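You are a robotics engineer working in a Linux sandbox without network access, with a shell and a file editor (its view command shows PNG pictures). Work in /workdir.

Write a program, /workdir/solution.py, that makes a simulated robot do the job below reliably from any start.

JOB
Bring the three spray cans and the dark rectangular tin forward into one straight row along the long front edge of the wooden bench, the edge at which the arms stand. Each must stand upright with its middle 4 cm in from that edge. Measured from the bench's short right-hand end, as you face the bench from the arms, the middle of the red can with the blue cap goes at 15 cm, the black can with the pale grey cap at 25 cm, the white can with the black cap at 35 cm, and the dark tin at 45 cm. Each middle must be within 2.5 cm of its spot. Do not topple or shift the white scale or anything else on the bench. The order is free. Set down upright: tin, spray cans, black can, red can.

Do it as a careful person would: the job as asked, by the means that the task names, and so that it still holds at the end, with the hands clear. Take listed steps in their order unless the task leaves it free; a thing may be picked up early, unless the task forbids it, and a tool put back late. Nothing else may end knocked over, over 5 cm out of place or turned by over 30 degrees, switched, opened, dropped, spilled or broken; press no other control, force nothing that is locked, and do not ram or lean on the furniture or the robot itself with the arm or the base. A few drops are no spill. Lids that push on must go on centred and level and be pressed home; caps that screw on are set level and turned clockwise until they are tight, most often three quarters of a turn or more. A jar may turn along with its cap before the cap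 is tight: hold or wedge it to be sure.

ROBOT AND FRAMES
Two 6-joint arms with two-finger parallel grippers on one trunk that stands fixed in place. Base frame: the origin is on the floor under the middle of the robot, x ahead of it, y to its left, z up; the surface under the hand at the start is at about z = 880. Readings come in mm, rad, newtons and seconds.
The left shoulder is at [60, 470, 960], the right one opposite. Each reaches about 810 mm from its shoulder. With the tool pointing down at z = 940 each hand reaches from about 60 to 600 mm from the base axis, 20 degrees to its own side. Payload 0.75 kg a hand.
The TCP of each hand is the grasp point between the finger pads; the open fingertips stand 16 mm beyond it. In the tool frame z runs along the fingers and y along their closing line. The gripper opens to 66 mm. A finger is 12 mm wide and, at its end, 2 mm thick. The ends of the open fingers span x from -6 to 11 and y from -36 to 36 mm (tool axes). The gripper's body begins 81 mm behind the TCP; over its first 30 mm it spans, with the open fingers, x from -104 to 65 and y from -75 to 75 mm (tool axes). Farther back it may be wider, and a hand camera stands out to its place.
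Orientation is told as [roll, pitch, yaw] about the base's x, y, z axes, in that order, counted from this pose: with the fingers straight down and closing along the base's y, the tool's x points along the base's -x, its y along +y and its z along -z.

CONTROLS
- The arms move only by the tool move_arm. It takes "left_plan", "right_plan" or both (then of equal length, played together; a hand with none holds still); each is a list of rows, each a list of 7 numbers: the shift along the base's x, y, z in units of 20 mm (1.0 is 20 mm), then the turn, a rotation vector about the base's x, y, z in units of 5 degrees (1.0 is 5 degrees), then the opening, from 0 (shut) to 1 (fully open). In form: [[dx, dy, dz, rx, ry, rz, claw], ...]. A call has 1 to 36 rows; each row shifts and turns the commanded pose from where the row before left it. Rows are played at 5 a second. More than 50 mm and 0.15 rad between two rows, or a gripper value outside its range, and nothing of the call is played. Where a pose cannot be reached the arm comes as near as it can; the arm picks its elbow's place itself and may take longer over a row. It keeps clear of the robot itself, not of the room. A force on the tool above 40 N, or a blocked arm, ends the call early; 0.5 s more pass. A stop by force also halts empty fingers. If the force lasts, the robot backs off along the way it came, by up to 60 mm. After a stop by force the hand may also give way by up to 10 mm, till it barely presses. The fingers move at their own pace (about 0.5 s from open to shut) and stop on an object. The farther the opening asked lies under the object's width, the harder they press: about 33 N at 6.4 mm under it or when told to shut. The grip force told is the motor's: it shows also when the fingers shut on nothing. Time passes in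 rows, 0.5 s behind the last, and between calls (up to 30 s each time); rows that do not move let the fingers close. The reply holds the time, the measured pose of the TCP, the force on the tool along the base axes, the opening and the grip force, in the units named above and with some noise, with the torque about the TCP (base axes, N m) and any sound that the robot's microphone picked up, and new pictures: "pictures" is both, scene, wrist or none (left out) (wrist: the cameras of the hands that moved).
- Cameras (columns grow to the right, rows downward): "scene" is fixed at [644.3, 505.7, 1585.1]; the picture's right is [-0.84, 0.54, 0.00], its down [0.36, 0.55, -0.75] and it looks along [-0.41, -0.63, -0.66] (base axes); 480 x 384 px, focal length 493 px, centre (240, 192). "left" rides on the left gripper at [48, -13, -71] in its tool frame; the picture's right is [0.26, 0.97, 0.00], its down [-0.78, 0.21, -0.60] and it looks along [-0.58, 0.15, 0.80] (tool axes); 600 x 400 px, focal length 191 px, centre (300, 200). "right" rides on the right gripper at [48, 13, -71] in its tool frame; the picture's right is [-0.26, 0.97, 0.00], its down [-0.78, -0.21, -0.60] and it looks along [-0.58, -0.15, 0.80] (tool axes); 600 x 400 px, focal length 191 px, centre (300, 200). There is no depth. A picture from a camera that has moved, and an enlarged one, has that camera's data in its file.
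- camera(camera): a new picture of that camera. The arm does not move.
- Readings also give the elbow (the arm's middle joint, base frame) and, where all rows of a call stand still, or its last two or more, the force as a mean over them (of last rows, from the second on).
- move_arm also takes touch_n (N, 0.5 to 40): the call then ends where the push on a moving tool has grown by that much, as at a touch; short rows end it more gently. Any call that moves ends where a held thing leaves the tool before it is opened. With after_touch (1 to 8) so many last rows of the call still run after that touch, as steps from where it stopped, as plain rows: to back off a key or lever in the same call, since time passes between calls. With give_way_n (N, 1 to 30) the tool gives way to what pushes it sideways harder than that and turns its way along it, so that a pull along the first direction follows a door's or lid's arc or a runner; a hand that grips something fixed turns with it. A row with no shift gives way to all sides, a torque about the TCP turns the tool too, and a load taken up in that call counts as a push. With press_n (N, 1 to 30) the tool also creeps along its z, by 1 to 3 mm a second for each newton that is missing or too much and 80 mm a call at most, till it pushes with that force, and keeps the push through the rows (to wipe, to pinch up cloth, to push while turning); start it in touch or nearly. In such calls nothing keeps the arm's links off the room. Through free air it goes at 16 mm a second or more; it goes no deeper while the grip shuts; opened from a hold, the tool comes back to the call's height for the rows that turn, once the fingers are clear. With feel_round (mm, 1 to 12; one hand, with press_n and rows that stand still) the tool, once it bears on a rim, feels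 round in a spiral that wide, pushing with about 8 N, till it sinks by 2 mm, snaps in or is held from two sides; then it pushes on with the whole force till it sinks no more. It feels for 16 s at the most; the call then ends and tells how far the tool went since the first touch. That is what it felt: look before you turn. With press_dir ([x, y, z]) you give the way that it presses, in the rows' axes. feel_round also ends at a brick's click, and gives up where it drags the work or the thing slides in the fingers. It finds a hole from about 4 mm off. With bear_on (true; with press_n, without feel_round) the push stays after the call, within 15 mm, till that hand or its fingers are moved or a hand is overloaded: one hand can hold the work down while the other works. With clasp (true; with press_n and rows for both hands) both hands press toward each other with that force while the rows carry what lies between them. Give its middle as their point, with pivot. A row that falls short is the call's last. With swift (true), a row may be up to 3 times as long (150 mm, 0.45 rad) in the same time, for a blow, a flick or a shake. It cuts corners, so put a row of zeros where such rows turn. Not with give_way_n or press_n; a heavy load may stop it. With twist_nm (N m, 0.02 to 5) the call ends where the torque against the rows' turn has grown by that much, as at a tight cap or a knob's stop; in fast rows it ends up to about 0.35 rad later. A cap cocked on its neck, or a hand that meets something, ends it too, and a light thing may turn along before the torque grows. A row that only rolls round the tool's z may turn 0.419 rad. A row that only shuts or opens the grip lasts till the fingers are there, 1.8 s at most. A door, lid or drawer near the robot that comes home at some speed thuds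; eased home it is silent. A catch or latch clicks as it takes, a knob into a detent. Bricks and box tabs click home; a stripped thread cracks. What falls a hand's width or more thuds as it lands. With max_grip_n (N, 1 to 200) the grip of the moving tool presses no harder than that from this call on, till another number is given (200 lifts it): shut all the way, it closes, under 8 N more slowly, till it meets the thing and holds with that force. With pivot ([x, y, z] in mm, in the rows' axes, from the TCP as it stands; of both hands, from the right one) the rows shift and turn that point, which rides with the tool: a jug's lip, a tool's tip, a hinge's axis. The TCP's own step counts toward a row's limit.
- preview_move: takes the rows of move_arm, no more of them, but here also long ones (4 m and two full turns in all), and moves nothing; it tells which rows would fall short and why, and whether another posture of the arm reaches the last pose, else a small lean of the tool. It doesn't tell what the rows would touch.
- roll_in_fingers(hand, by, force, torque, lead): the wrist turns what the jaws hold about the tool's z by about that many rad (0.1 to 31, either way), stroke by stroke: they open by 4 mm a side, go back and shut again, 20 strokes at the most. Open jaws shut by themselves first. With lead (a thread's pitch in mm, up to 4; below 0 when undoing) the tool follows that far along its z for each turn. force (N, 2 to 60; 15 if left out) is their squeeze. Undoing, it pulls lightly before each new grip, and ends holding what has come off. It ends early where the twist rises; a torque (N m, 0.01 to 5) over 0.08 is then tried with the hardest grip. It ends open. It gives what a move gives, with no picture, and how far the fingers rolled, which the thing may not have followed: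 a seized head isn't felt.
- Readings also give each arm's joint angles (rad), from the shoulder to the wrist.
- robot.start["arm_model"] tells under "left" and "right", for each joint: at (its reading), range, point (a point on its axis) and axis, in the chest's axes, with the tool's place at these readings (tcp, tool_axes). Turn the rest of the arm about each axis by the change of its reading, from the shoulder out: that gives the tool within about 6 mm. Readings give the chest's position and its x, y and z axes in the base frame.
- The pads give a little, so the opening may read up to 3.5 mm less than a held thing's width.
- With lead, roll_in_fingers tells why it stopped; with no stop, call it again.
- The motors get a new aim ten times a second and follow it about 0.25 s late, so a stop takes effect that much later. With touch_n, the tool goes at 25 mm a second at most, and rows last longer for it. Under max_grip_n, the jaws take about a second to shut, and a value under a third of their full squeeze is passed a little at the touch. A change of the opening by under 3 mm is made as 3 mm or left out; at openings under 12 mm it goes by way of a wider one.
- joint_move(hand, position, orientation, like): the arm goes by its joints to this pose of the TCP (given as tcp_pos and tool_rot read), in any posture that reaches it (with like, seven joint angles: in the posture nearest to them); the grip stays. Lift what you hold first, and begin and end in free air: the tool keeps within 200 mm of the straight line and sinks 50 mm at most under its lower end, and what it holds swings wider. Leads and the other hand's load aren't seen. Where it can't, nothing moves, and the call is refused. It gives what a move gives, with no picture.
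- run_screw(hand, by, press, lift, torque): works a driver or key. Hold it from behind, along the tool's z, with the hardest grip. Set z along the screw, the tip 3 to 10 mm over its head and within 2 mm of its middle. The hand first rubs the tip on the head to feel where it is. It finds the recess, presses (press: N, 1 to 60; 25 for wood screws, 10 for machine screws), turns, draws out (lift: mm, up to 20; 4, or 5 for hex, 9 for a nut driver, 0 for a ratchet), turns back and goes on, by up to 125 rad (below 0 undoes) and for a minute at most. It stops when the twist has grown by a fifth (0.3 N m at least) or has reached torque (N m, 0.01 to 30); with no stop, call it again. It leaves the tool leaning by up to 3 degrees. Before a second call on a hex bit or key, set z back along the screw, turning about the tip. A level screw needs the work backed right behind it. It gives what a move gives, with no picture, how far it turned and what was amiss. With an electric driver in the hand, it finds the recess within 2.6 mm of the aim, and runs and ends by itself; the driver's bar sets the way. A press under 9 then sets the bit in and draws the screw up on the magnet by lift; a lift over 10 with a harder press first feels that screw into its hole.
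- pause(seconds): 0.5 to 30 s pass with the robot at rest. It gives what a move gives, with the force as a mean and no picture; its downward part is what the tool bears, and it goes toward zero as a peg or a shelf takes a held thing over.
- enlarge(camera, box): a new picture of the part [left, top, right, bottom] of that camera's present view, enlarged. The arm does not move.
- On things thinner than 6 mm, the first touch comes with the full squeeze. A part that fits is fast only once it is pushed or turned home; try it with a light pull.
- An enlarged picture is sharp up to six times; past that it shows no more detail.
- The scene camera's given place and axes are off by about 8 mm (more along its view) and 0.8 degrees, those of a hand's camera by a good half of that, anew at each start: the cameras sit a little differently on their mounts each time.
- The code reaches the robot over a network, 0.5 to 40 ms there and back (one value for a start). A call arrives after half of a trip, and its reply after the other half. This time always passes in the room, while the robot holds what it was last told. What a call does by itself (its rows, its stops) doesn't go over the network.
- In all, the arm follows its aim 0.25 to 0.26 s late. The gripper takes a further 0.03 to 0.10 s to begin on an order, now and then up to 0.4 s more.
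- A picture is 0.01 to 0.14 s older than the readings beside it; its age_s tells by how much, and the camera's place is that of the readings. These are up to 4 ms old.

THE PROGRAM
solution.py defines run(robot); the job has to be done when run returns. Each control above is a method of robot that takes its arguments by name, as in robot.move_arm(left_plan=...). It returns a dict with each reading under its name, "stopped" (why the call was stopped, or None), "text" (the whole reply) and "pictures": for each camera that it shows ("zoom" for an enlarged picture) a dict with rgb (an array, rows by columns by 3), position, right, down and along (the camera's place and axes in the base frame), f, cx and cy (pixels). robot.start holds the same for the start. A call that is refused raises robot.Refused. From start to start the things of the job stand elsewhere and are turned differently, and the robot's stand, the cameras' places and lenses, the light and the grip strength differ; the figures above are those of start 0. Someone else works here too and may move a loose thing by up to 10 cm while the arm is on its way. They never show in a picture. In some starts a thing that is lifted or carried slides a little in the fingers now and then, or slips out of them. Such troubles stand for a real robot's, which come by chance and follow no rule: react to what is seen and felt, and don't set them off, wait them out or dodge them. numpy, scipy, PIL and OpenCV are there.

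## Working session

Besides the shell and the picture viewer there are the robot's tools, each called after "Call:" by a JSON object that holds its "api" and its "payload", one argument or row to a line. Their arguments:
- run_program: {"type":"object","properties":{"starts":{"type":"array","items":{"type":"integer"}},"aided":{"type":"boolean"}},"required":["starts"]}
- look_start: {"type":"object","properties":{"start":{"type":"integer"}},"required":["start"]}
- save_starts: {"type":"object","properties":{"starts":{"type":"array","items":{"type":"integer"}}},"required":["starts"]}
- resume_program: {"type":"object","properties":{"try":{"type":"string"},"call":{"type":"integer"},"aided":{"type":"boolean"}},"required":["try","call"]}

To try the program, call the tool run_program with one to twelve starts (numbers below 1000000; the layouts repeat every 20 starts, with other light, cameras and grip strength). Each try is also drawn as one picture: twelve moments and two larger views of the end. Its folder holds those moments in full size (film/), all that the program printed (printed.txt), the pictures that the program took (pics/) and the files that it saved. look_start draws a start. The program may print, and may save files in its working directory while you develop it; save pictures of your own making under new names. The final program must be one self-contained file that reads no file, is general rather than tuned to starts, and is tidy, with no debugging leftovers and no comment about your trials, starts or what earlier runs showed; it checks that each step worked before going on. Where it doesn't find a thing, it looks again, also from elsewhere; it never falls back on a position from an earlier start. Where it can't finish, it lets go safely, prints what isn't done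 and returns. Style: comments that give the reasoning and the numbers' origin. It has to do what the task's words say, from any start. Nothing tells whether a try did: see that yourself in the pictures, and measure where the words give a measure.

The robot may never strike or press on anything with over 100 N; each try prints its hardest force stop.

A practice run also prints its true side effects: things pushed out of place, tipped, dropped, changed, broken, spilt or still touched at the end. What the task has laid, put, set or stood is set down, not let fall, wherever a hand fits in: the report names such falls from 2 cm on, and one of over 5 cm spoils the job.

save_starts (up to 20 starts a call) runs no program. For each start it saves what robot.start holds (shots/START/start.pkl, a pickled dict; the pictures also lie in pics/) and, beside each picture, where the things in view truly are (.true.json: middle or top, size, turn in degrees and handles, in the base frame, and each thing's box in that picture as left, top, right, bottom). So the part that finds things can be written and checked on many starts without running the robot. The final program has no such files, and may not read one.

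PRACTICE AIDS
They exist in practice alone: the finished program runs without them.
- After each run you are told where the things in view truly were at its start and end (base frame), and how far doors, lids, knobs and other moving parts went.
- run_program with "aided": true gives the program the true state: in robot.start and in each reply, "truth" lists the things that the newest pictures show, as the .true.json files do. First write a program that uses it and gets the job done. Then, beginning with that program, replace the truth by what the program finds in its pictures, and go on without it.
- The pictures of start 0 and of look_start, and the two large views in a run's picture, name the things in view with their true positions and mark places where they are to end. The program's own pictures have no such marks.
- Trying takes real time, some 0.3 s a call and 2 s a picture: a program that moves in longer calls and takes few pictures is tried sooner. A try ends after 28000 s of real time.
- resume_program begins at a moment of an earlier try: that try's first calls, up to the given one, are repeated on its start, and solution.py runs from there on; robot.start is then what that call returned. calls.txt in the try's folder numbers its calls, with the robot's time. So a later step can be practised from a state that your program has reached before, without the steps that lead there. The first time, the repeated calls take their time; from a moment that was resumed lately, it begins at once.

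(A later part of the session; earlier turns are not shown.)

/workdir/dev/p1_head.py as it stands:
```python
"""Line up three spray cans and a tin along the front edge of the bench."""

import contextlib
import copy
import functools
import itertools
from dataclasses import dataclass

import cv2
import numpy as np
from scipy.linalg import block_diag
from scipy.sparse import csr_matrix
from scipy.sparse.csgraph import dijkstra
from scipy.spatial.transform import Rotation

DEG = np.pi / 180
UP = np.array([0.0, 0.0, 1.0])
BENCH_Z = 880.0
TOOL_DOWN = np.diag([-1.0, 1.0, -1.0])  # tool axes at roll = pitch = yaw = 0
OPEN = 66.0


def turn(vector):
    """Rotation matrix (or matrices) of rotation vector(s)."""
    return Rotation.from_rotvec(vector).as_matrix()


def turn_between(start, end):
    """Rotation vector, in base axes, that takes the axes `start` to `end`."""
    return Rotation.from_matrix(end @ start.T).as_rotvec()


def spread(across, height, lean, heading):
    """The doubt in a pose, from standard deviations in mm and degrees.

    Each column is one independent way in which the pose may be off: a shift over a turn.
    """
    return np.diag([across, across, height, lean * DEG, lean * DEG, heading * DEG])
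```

```bash
cd /workdir; grep -h HELD runs/009_start[13468]/dbg.txt; sed -n 1,75p runs/009_start9/dbg.txt | cut -c1-170
```

```text
   #1 t4.8 l n8 d[-48,128,110] at[232,204,1190] F[7,-14,12] w66.0  
   #2 t6.5 r n6 d[-84,12,109] at[234,-148,1182] F[0,-1,-10] w66.0  
 LOOK#5 3v b0.83 red 0.71[1,2,0] bla 0.75[1,2,0] whi 0.77[1,4,0] tin 0.77[2,6,0] sca 0.77[1,5,1] [-1,-3,2,0,2,0] [2,2,2,-1,-1,2] 1.1s
PLAN tin left cost 1.5 tilt 25 az -87->-87 way [[386, 336], [351, 294], [290, 154]] bench [ 249.2 -296.2  880. ]
   #6 t15.8 r n11 d[20,-317,-2] at[251,-468,1193] F[6,2,11] w66.0  
   #7 t19.5 l n16 d[152,163,-57] at[379,375,1138] F[-14,-2,-12] w66.0  
 LOOK#9 2v b0.82 red 0.72[1,1,0] bla 0.71[1,3,0] whi 0.71[1,3,0] tin 0.72[2,6,0] sca 0.65[1,5,1] [2,4,-2,3,-1,1] 0.4s
   #10 t22.4 l n10 d[-1,-22,-108] at[381,355,1035] F[3,1,7] w66.0  
   #11 t23.5 l n3 d[1,-4,-11] at[382,350,1023] F[2,0,7] w66.0  
 LOOK#12 1v b0.79 red 0.07[1,1,0] bla 0.46[1,3,0] whi 0.68[2,3,0] tin 0.89[2,6,0] sca 0.56[1,5,1] [-3,3,-1,0,0,0] 0.3s
   #13 t25.3 l n5 d[2,-14,-25] at[384,336,998] F[2,1,6] w66.0  
 LOOK#14 1v b0.75 red 0.24[1,1,0] bla 0.51[1,3,0] whi 0.72[1,3,0] tin 0.90[1,7,0] sca 0.44[1,5,1] [-1,0,-1,0,0,0] 0.3s
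   #15 t27.2 l n5 d[2,-12,-25] at[386,324,975] F[3,1,7] w66.0  
 LOOK#16 1v b0.68 red 0.00[1,1,0] bla 0.39[1,3,0] whi 0.73[1,3,0] tin 0.87[1,6,0] sca 0.35[1,5,1] [-1,-1,0,0,0,0] 0.2s
   #17 t28.7 l n3 d[0,0,0] at[386,324,974] F[-1,2,7] w49.7  
 LOOK#18 1v b0.58 red 0.00[1,1,0] bla 0.43[2,3,0] whi 0.73[1,3,0] tin 0.88[0,6,-1] sca 0.20[1,5,1] [0,0,0,0,0,0] 0.2s
   #19 t30.3 l n4 d[0,0,20] at[381,324,978] F[-8,0,-10] w49.7  
   #20 t31.6 l n4 d[5,-1,16] at[388,324,989] F[0,-2,-13] w49.7  
   #21 t33.4 l n3 d[-1,0,5] at[387,323,998] F[2,1,-9] w50.1  
 LOOK#23 2v b0.76 red 0.67[1,1,0] bla 0.71[1,3,0] whi 0.75[1,3,0] tin 0.64[0,5,0]L1/1 sca 0.63[1,5,1] [1,-1,0,0,0,0] 0.5s
     HELD True moved [10,1,22] 1deg
   #24 t35.0 l n3 d[1,1,3] at[386,325,999] F[-3,0,-12] w50.1  
   #25 t37.1 l n8 d[0,0,0] at[390,324,998] F[13,0,12] w49.9 {'press_n': 4, 'press_dir': [0, 0, -1]} 
 LOOK#26 1v b0.74 red 0.00[1,1,0] bla 0.47[1,3,0] whi 0.73[0,2,0] tin 0.76[1,5,-1]L2/1 sca 0.49[1,5,1] [-1,0,0,0,0,0] 0.3s
   #27 t38.8 l n3 d[0,0,0] at[390,325,997] F[4,1,3] w66.0  
   #28 t41.3 l n10 d[-5,45,89] at[385,368,1074] F[1,-2,-10] w66.0  
 LOOK#30 2v b0.74 red 0.69[1,1,0] bla 0.69[1,3,0] whi 0.74[1,3,0] tin 0.86[2,6,0] sca 0.59[2,5,1] [2,2,2,0,0,0] 0.4s
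>>> Planning anew: the tin has slid in the fingers.
PLAN tin left cost 1.5 tilt 25 az -89->-89 way [[393, 334], [350, 294], [290, 154]] bench [ 249.2 -296.1  880. ]
   #31 t48.6 l n4 d[6,-4,48] at[389,366,1133] F[-14,1,-11] w66.0  
 LOOK#33 2v b0.73 red 0.71[0,1,0] bla 0.71[1,3,0] whi 0.69[1,3,0] tin 0.69[2,6,0] sca 0.74[2,5,1] [1,-2,0,0,0,0] 0.4s
   #34 t51.5 l n10 d[-1,-16,-110] at[389,352,1026] F[2,0,8] w66.0  
   #35 t52.6 l n3 d[1,-3,-2] at[389,348,1024] F[-2,1,4] w66.0  
 LOOK#36 1v b0.80 red 0.00[0,1,0] bla 0.43[1,3,0] whi 0.70[1,3,0] tin 0.89[2,6,0] sca 0.53[2,5,1] [-2,2,0,0,0,0] 0.2s
   #37 t54.4 l n5 d[3,-13,-25] at[393,334,1000] F[2,1,6] w66.0  
 LOOK#38 1v b0.74 red 0.00[0,1,0] bla 0.47[2,3,0] whi 0.72[1,2,0] tin 0.90[1,6,0] sca 0.54[2,5,1] [-1,0,-1,0,0,0] 0.3s
   #39 t56.2 l n5 d[0,-11,-27] at[394,323,974] F[2,1,7] w66.0  
 LOOK#40 1v b0.59 red 0.00[0,1,0] bla 0.39[2,3,0] whi 0.67[1,2,0] tin 0.88[0,6,0] sca 0.34[2,5,1] [-1,0,-1,0,0,0] 0.3s
   #41 t57.8 l n3 d[0,0,0] at[394,322,973] F[-1,1,7] w49.7  
 LOOK#42 1v b0.52 red 0.00[0,1,0] bla 0.36[2,3,0] whi 0.67[0,2,0] tin 0.85[0,6,-1] sca 0.16[2,5,1] [-1,0,0,0,0,0] 0.3s
   #43 t59.4 l n4 d[0,0,20] at[389,322,978] F[-5,0,-11] w49.7  
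   #44 t60.7 l n4 d[5,0,15] at[394,322,988] F[-1,0,-14] w49.7  
 LOOK#46 2v b0.77 red 0.69[0,1,0] bla 0.69[1,3,0] whi 0.75[1,3,0] tin 0.85[-1,5,-1]L1/1z15/16 sca 0.64[2,5,1] [1,-1,0,0,0,0] 0.4s
   #47 t63.4 l n6 d[-29,-27,5] at[369,296,1002] F[15,-2,3] w50.1  
 LOOK#48 1v b0.76 red 0.48[1,1,0] bla 0.50[2,3,0] whi 0.74[0,2,0] tin 0.64[-4,6,-1]L2/4 sca 0.63[2,5,1] [-1,-1,0,0,0,0] 0.3s
     HELD True moved [17,0,23] 1deg
   #49 t65.1 l n4 d[4,2,2] at[368,298,1008] F[-14,2,-9] w50.1  
   #50 t67.2 l n8 d[0,0,0] at[372,296,1002] F[6,0,13] w49.9 {'press_n': 4, 'press_dir': [0, 0, -1]} 
 LOOK#51 1v b0.73 red 0.46[1,1,0] bla 0.52[1,3,0] whi 0.75[1,2,0] tin 0.70[-2,5,-1]L2/3 sca 0.57[2,5,1] [0,0,0,0,0,0] 0.3s
   #52 t68.8 l n3 d[0,0,0] at[372,296,1000] F[2,-1,4] w65.8  
   #53 t71.3 l n10 d[-4,46,88] at[368,340,1071] F[0,-1,-10] w65.8  
 LOOK#55 2v b0.78 red 0.67[1,1,0] bla 0.71[1,3,0] whi 0.73[1,3,0] tin 0.86[2,5,0] sca 0.59[2,5,1] [4,2,2,0,1,0] 0.4s
>>> Planning anew: the tin has slid in the fingers.
PLAN tin left cost 1.4 tilt 25 az -87->-87 way [[378, 311], [340, 274], [320, 234], [320, 214], [290, 154]] bench [ 249.1 -296.1  880. ]
   #56 t77.7 l n4 d[7,1,46] at[374,343,1128] F[-14,2,-10] w65.8  
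 LOOK#58 2v b0.75 red 0.69[0,1,0] bla 0.71[1,3,0] whi 0.74[1,3,0] tin 0.72[2,5,0] sca 0.66[2,5,1] [2,-2,0,0,0,0] 0.4s
   #59 t80.7 l n10 d[-1,-15,-111] at[373,330,1023] F[2,1,8] w65.8  
   #60 t81.8 l n3 d[1,-3,2] at[375,326,1021] F[4,1,7] w65.8  
   #61 t82.9 l n3 d[-1,1,3] at[373,326,1021] F[-3,1,-4] w65.8  
   #62 t84.0 l n3 d[1,1,4] at[374,326,1021] F[4,-1,0] w65.8  
   #63 t85.1 l n3 d[0,1,3] at[374,328,1021] F[1,0,-7] w65.8  
 LOOK#64 1v b0.78 red 0.36[0,1,0] bla 0.53[1,3,0] whi 0.71[1,3,0] tin 0.89[1,5,0] sca 0.68[2,4,1] [-3,2,0,0,0,0] 0.2s
   #65 t86.5 l n3 d[2,-3,3] at[375,326,1024] F[-3,1,-8] w65.8  
 LOOK#66 1v b0.73 red 0.32[0,1,0] bla 0.50[1,3,0] whi 0.71[1,3,0] tin 0.89[1,5,0] sca 0.63[2,4,1] [0,0,0,0,0,0] 0.3s
   #67 t88.3 l n5 d[1,-14,-26] at[380,313,1012] F[3,2,6] w65.8  
 LOOK#68 1v b0.78 red 0.31[0,1,0] bla 0.55[1,3,0] whi 0.71[1,2,0] tin 0.89[1,5,0] sca 0.61[2,4,1] [0,-1,0,0,0,0] 0.2s
   #69 t90.5 l n7 d[-2,-12,-40] at[376,300,972] F[3,1,7] w65.8  
 LOOK#70 1v b0.62 red 0.38[1,1,0] bla 0.37[1,3,0] whi 0.62[1,2,0] tin 0.89[0,5,0] sca 0.29[2,5,1] [-1,-1,-1,0,0,0] 0.3s
   #71 t92.1 l n3 d[0,0,0] at[376,299,972] F[-3,4,6] w49.7  
 LOOK#72 1v b0.36 red 0.38[1,1,0] bla 0.38[1,3,0] whi 0.64[1,2,0] tin 0.87[0,6,-1] sca 0.21[2,5,1] [0,0,0,0,0,0] 0.2s
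   #73 t93.6 l n4 d[0,0,20] at[373,299,979] F[-8,2,-10] w49.7  
   #74 t94.9 l n4 d[3,0,12] at[376,299,985] F[2,0,-10] w49.7  
   #75 t96.1 l n3 d[0,0,6] at[377,299,994] F[8,-2,-6] w49.7  
 LOOK#77 2v b0.76 red 0.67[1,1,0] bla 0.71[1,3,0] whi 0.75[1,2,0] tin 0.82[0,4,0]z22/22 sca 0.64[2,4,1] [0,-1,0,0,0,0] 0.6s
   #78 t98.2 l n5 d[-25,-25,-2] at[356,274,996] F[16,-4,-1] w49.7  
```

```bash
cd /workdir; sed -n '84,99p' runs/009_start9/dbg.txt | cut -c1-150; grep -B16 "white can has slid" runs/009_start9/dbg.txt | cut -c1-150; for s in 1 3 8; do grep -A45 "PLAN tin" runs/009_start$s/dbg.txt | grep -B4 -A2 press_n | cut -c1-150; done
```

```text
 LOOK#89 1v b0.00 red 0.61[0,1,0] bla 0.52[1,3,0] whi 0.65[2,3,0] tin 0.73[1,9,1]z22/20 sca 0.61[2,4,1] [1,-2,2,0,0,0] 0.3s
   #90 t108.6 l n6 d[0,0,-19] at[295,136,978] F[2,0,5] w49.7  
   #91 t110.7 l n8 d[0,0,0] at[295,135,971] F[2,2,8] w49.7 {'press_n': 4, 'press_dir': [0, 0, -1]} 
 LOOK#92 1v b0.00 red 0.53[0,1,0] bla 0.54[1,3,0] whi 0.58[2,3,0] tin 0.69[0,8,1]L2/0z2/0 sca 0.35[2,4,1] [0,0,0,0,0,0] 0.3s
   #93 t112.4 l n3 d[0,0,0] at[294,135,970] F[3,0,6] w65.5  
   #94 t114.9 l n10 d[-4,45,89] at[290,177,1045] F[-1,-1,-10] w65.5  
 LOOK#96 2v b0.81 red 0.70[1,1,0] bla 0.73[1,3,0] whi 0.75[2,3,0] tin 0.88[1,7,0] sca 0.77[2,4,1] [1,-1,0,0,0,1] 0.4s
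PLAN white can right cost 1.3 tilt 36 az 45->45 way [[436, -29], [400, -26], [360, -6], [320, 34], [290, 54]] bench [ 249.2 -296.1  880. ]
   #97 t121.1 l n17 d[-42,284,130] at[252,462,1182] F[2,-2,-6] w65.5  
   #98 t124.3 r n13 d[147,402,-55] at[399,-67,1132] F[-11,-14,-9] w66.0  
 LOOK#100 2v b0.79 red 0.61[0,1,0] bla 0.80[1,3,0] whi 0.78[2,3,0] tin 0.70[1,5,0] sca 0.78[2,4,1] [5,0,-2,3,1,-1] 0.3s
   #101 t126.4 r n6 d[12,17,-39] at[408,-48,1099] F[1,2,8] w66.0  
   #102 t127.5 r n3 d[2,0,-5] at[411,-49,1095] F[2,2,8] w66.0  
 LOOK#103 1v b0.00 red 0.00[0,1,0] bla 0.78[0,3,0] whi 0.83[1,4,0] tin 0.37[2,4,0] sca 0.56[2,4,1] [-1,1,-1,0,0,0] 0.2s
   #104 t129.2 r n5 d[11,12,-24] at[420,-37,1069] F[0,1,5] w66.0  
 LOOK#105 1v b0.00 red 0.00[0,1,0] bla 0.79[1,4,0] whi 0.90[0,4,0] tin 0.00[2,4,0] sca 0.53[2,4,1] [0,1,0,0,0,0] 0.2s
 LOOK#105 1v b0.00 red 0.00[0,1,0] bla 0.79[1,4,0] whi 0.90[0,4,0] tin 0.00[2,4,0] sca 0.53[2,4,1] [0,1,0,0,0,0] 0.2s
   #106 t130.9 r n5 d[14,12,-21] at[433,-26,1041] F[-12,-14,-5] w66.0  
 LOOK#107 1v b0.00 red 0.00[0,1,0] bla 0.63[1,5,0] whi 0.90[0,4,0] tin 0.00[2,4,0] sca 0.56[2,4,1] [0,0,0,0,0,1] 0.2s
   #108 t132.2 r n3 d[0,1,6] at[435,-25,1046] F[-10,-14,-7] w66.0  
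 LOOK#109 1v b0.00 red 0.00[0,1,0] bla 0.61[1,5,0] whi 0.86[1,3,0] tin 0.00[2,4,0] sca 0.58[2,4,1] [1,-1,0,0,0,0] 0.2s
   #110 t133.8 r n3 d[0,0,0] at[435,-24,1046] F[-6,-6,1] w55.0  
 LOOK#111 1v b0.00 red 0.00[0,1,0] bla 0.61[1,5,0] whi 0.86[0,2,0] tin 0.00[2,4,0] sca 0.56[2,4,1] [0,0,0,0,0,0] 0.2s
   #112 t135.8 r n4 d[0,0,20] at[435,-24,1062] F[-2,-2,0] w54.5  
 LOOK#114 2v b0.70 red 0.14[0,1,0] bla 0.70[1,4,0] whi 0.88[1,3,0]L1/0 tin 0.67[2,5,0] sca 0.75[2,4,1] [1,0,0,0,1,0] 0.4s
     HELD True moved [10,0,12] 0deg
   #115 t137.3 r n3 d[-2,0,2] at[434,-22,1062] F[7,8,4] w54.5  
   #116 t139.5 r n8 d[0,0,0] at[435,-21,1062] F[11,14,10] w54.3 {'press_n': 4, 'press_dir': [0, 0, -1]} 
 LOOK#117 1v b0.00 red 0.00[0,1,0] bla 0.40[0,3,0] whi 0.86[1,4,0] tin 0.00[2,5,0] sca 0.57[2,4,1] [1,0,0,0,1,0] 0.3s
   #118 t141.1 r n3 d[0,0,0] at[434,-22,1061] F[4,4,2] w66.0  
   #119 t143.6 r n10 d[-42,-42,80] at[395,-61,1128] F[0,-2,-9] w66.0  
 LOOK#121 2v b0.78 red 0.64[0,1,0] bla 0.78[1,3,0] whi 0.79[2,3,0] tin 0.69[1,5,0] sca 0.77[2,5,1] [0,0,0,0,0,1] 0.3s
>>> Planning anew: the white can has slid in the fingers.
 LOOK#65 2v b0.82 red 0.70[-3,-3,0] bla 0.74[-2,-4,0] whi 0.77[-1,-3,0] tin 0.83[-3,1,-1]L2/1z24/26 sca 0.86[0,-4,0] [-1,5,-1,0,-1,0] 0.5s
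   #66 t81.5 l n6 d[-14,-39,-4] at[293,90,998] F[-8,13,-5] w49.5  
 LOOK#67 1v b0.31 red 0.68[-4,-3,0] bla 0.35[-2,-4,0] whi 0.61[-1,-3,0] tin 0.80[-1,1,1]L1/0z20/20 sca 0.45[0,-4,0] [2,-2,2,0,0,0] 0.3s
   #68 t83.4 l n5 d[0,1,-17] at[294,88,986] F[1,-2,5] w49.5  
   #69 t85.6 l n8 d[0,0,0] at[294,87,978] F[0,-1,6] w49.5 {'press_n': 4, 'press_dir': [0, 0, -1]} 
 LOOK#70 1v b0.34 red 0.71[-4,-3,0] bla 0.44[-2,-4,0] whi 0.69[-1,-3,0] tin 0.80[-2,-1,0]L2/1 sca 0.32[0,-4,0] [-1,0,0,0,0,0] 0.4s
   #71 t88.2 l n3 d[0,0,0] at[294,87,978] F[-5,4,-3] w65.5  
 LOOK#65 2v b0.76 red 0.75[-2,-2,0] bla 0.64[-1,-2,0] whi 0.81[0,-2,0] tin 0.87[0,4,-2]L1/2z21/22 sca 0.89[1,-1,1] [-2,6,0,-1,-1,0] 0.5s
   #66 t80.4 l n10 d[-16,-42,-1] at[343,142,985] F[-8,9,-6] w49.6  
 LOOK#67 1v b0.00 red 0.69[-3,-2,0] bla 0.40[0,-2,0] whi 0.74[0,-2,0] tin 0.79[1,4,0]z21/22 sca 0.40[1,-1,1] [1,-1,2,0,0,0] 0.4s
   #68 t82.6 l n6 d[0,1,-18] at[345,140,973] F[2,-2,5] w49.6  
   #69 t84.7 l n8 d[0,0,0] at[345,139,963] F[1,0,5] w49.6 {'press_n': 4, 'press_dir': [0, 0, -1]} 
 LOOK#70 1v b0.00 red 0.74[-2,-1,0] bla 0.37[0,-1,0] whi 0.68[0,-3,0] tin 0.78[1,1,0]L1/0 sca 0.42[1,-1,1] [0,-2,1,0,0,0] 0.3s
   #71 t86.4 l n3 d[0,0,0] at[344,138,963] F[3,-4,5] w65.5  
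 LOOK#67 2v b0.74 red 0.78[0,-1,0] bla 0.72[1,-1,0] whi 0.76[0,-1,0] tin 0.84[-1,0,0]L1/0z21/22 sca 0.74[0,1,1] [0,0,1,0,1,0] 0.5s
   #68 t82.0 l n6 d[-17,-37,-1] at[292,96,982] F[-9,13,-6] w49.5  
 LOOK#69 1v b0.00 red 0.65[0,-1,0] bla 0.14[1,-1,0] whi 0.75[0,-2,0] tin 0.82[0,0,1]L1/0z19/18 sca 0.56[0,1,1] [0,0,0,0,0,0] 0.4s
   #70 t84.0 l n5 d[-1,1,-16] at[295,92,972] F[2,-2,4] w49.5  
   #71 t86.1 l n8 d[0,0,0] at[294,91,963] F[2,0,6] w49.5 {'press_n': 4, 'press_dir': [0, 0, -1]} 
 LOOK#72 1v b0.00 red 0.65[0,-1,0] bla 0.14[1,-1,0] whi 0.78[1,-3,0] tin 0.83[0,-1,0]L2/1 sca 0.40[0,1,1] [1,0,0,0,0,1] 0.3s
   #73 t87.6 l n3 d[0,0,0] at[294,91,963] F[1,0,4] w65.6  
```

View /workdir/runs/009_start9/film.png

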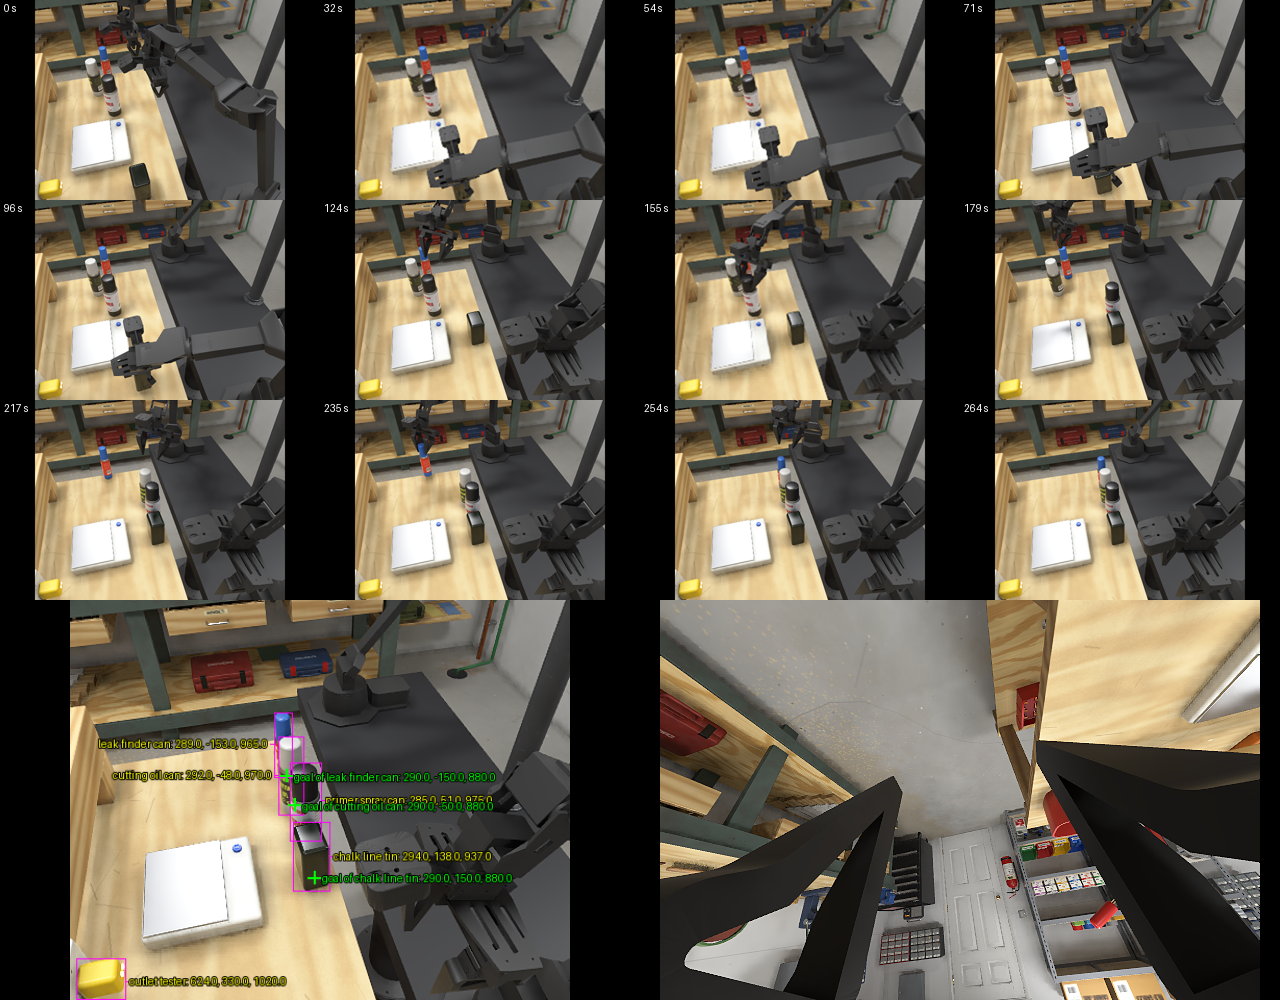

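```bash
cd /workdir; ls -la . dev runs; wc -l dev/p*.py; cat dev/build.sh
```

```text
.:
total 92
drwxr-xr-x  7 agent agent  4096 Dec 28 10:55 .
drwxr-xr-x 22 root  root   4096 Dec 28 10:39 ..
drwxr-xr-x  3 agent agent  4096 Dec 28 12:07 dev
drwxr-xr-x  2 agent agent  4096 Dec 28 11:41 pics
drwxr-xr-x 28 agent agent  4096 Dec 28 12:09 runs
drwxr-xr-x 22 agent agent  4096 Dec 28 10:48 shots
-rw-r--r--  1 agent agent 64889 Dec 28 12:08 solution.py
drwxr-xr-x  3 agent agent  4096 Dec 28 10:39 start0

dev:
total 312
drwxr-xr-x 3 agent agent  4096 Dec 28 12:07 .
drwxr-xr-x 7 agent agent  4096 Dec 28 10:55 ..
drwxr-xr-x 2 agent agent  4096 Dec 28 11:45 bak1
-rw-r--r-- 1 agent agent   237 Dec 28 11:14 build.sh
-rw-r--r-- 1 agent agent 60719 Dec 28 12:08 clean.py
-rw-r--r-- 1 agent agent  1454 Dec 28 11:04 col.py
-rw-r--r-- 1 agent agent   666 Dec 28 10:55 common.py
-rw-r--r-- 1 agent agent   945 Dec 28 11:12 dbg.py
-rw-r--r-- 1 agent agent 64889 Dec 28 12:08 dbgsol.py
-rw-r--r-- 1 agent agent   666 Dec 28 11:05 draw.py
-rw-r--r-- 1 agent agent   660 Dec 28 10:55 e1.py
-rw-r--r-- 1 agent agent   322 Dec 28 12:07 ed.py
-rw-r--r-- 1 agent agent  2461 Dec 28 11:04 fing.py
-rw-r--r-- 1 agent agent  2655 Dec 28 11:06 fing2.py
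-rw-r--r-- 1 agent agent  4170 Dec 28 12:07 footer.py
-rw-r--r-- 1 agent agent   579 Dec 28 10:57 mont.py
-rw-r--r-- 1 agent agent  1127 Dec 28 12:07 p1_head.py
-rw-r--r-- 1 agent agent  7585 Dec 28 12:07 p2_shapes.py
-rw-r--r-- 1 agent agent 14499 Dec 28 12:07 p3_vision.py
-rw-r--r-- 1 agent agent  6987 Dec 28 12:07 p4_map.py
-rw-r--r-- 1 agent agent  9169 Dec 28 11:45 p5_arm.py
-rw-r--r-- 1 agent agent  8126 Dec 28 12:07 p6_plan.py
-rw-r--r-- 1 agent agent 13226 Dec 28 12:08 p7_job.py
-rw-r--r-- 1 agent agent  2681 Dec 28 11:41 replay.py
-rw-r--r-- 1 agent agent  3275 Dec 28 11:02 shape.py
-rw-r--r-- 1 agent agent  1968 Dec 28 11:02 shape2.py
-rw-r--r-- 1 agent agent  4294 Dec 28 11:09 shape3.py
-rw-r--r-- 1 agent agent   799 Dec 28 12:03 show.py
-rw-r--r-- 1 agent agent  1101 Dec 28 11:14 t_plan.py
-rw-r--r-- 1 agent agent  2467 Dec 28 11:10 t_start.py
-rw-r--r-- 1 agent agent 23775 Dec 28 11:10 vis.py

runs:
total 112
drwxr-xr-x 28 agent agent 4096 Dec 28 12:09 .
drwxr-xr-x  7 agent agent 4096 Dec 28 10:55 ..
drwxr-xr-x  3 agent agent 4096 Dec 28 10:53 002_start3
drwxr-xr-x  4 agent agent 4096 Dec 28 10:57 003_start0
drwxr-xr-x  4 agent agent 4096 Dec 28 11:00 004_start19
drwxr-xr-x  4 agent agent 4096 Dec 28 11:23 005_start0
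drwxr-xr-x  4 agent agent 4096 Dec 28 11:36 006_start1
drwxr-xr-x  4 agent agent 4096 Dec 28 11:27 006_start2
drwxr-xr-x  4 agent agent 4096 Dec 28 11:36 006_start3
drwxr-xr-x  4 agent agent 4096 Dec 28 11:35 006_start4
drwxr-xr-x  4 agent agent 4096 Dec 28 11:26 006_start5
drwxr-xr-x  4 agent agent 4096 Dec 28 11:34 006_start6
drwxr-xr-x  4 agent agent 4096 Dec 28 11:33 006_start7
drwxr-xr-x  4 agent agent 4096 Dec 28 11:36 006_start8
drwxr-xr-x  4 agent agent 4096 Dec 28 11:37 007_start2
drwxr-xr-x  4 agent agent 4096 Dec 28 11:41 007_start7
drwxr-xr-x  4 agent agent 4096 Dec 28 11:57 008_start1
drwxr-xr-x  4 agent agent 4096 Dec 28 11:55 008_start11
drwxr-xr-x  4 agent agent 4096 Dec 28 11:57 008_start2
drwxr-xr-x  4 agent agent 4096 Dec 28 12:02 008_start3
drwxr-xr-x  4 agent agent 4096 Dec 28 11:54 008_start5
drwxr-xr-x  4 agent agent 4096 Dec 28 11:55 008_start7
drwxr-xr-x  4 agent agent 4096 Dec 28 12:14 009_start1
drwxr-xr-x  4 agent agent 4096 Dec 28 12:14 009_start3
drwxr-xr-x  4 agent agent 4096 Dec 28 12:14 009_start4
drwxr-xr-x  4 agent agent 4096 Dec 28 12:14 009_start6
drwxr-xr-x  4 agent agent 4096 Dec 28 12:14 009_start8
drwxr-xr-x  4 agent agent 4096 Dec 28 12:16 009_start9
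   39 dev/p1_head.py
  182 dev/p2_shapes.py
  283 dev/p3_vision.py
  134 dev/p4_map.py
  181 dev/p5_arm.py
  165 dev/p6_plan.py
  300 dev/p7_job.py
 1284 total
cd /workdir/dev; cat p1_head.py p2_shapes.py p3_vision.py p4_map.py p5_arm.py p6_plan.py p7_job.py > clean.py; cat clean.py footer.py > dbgsol.py
if [ "$1" = final ]; then cp clean.py ../solution.py; else cp dbgsol.py ../solution.py; fi
```

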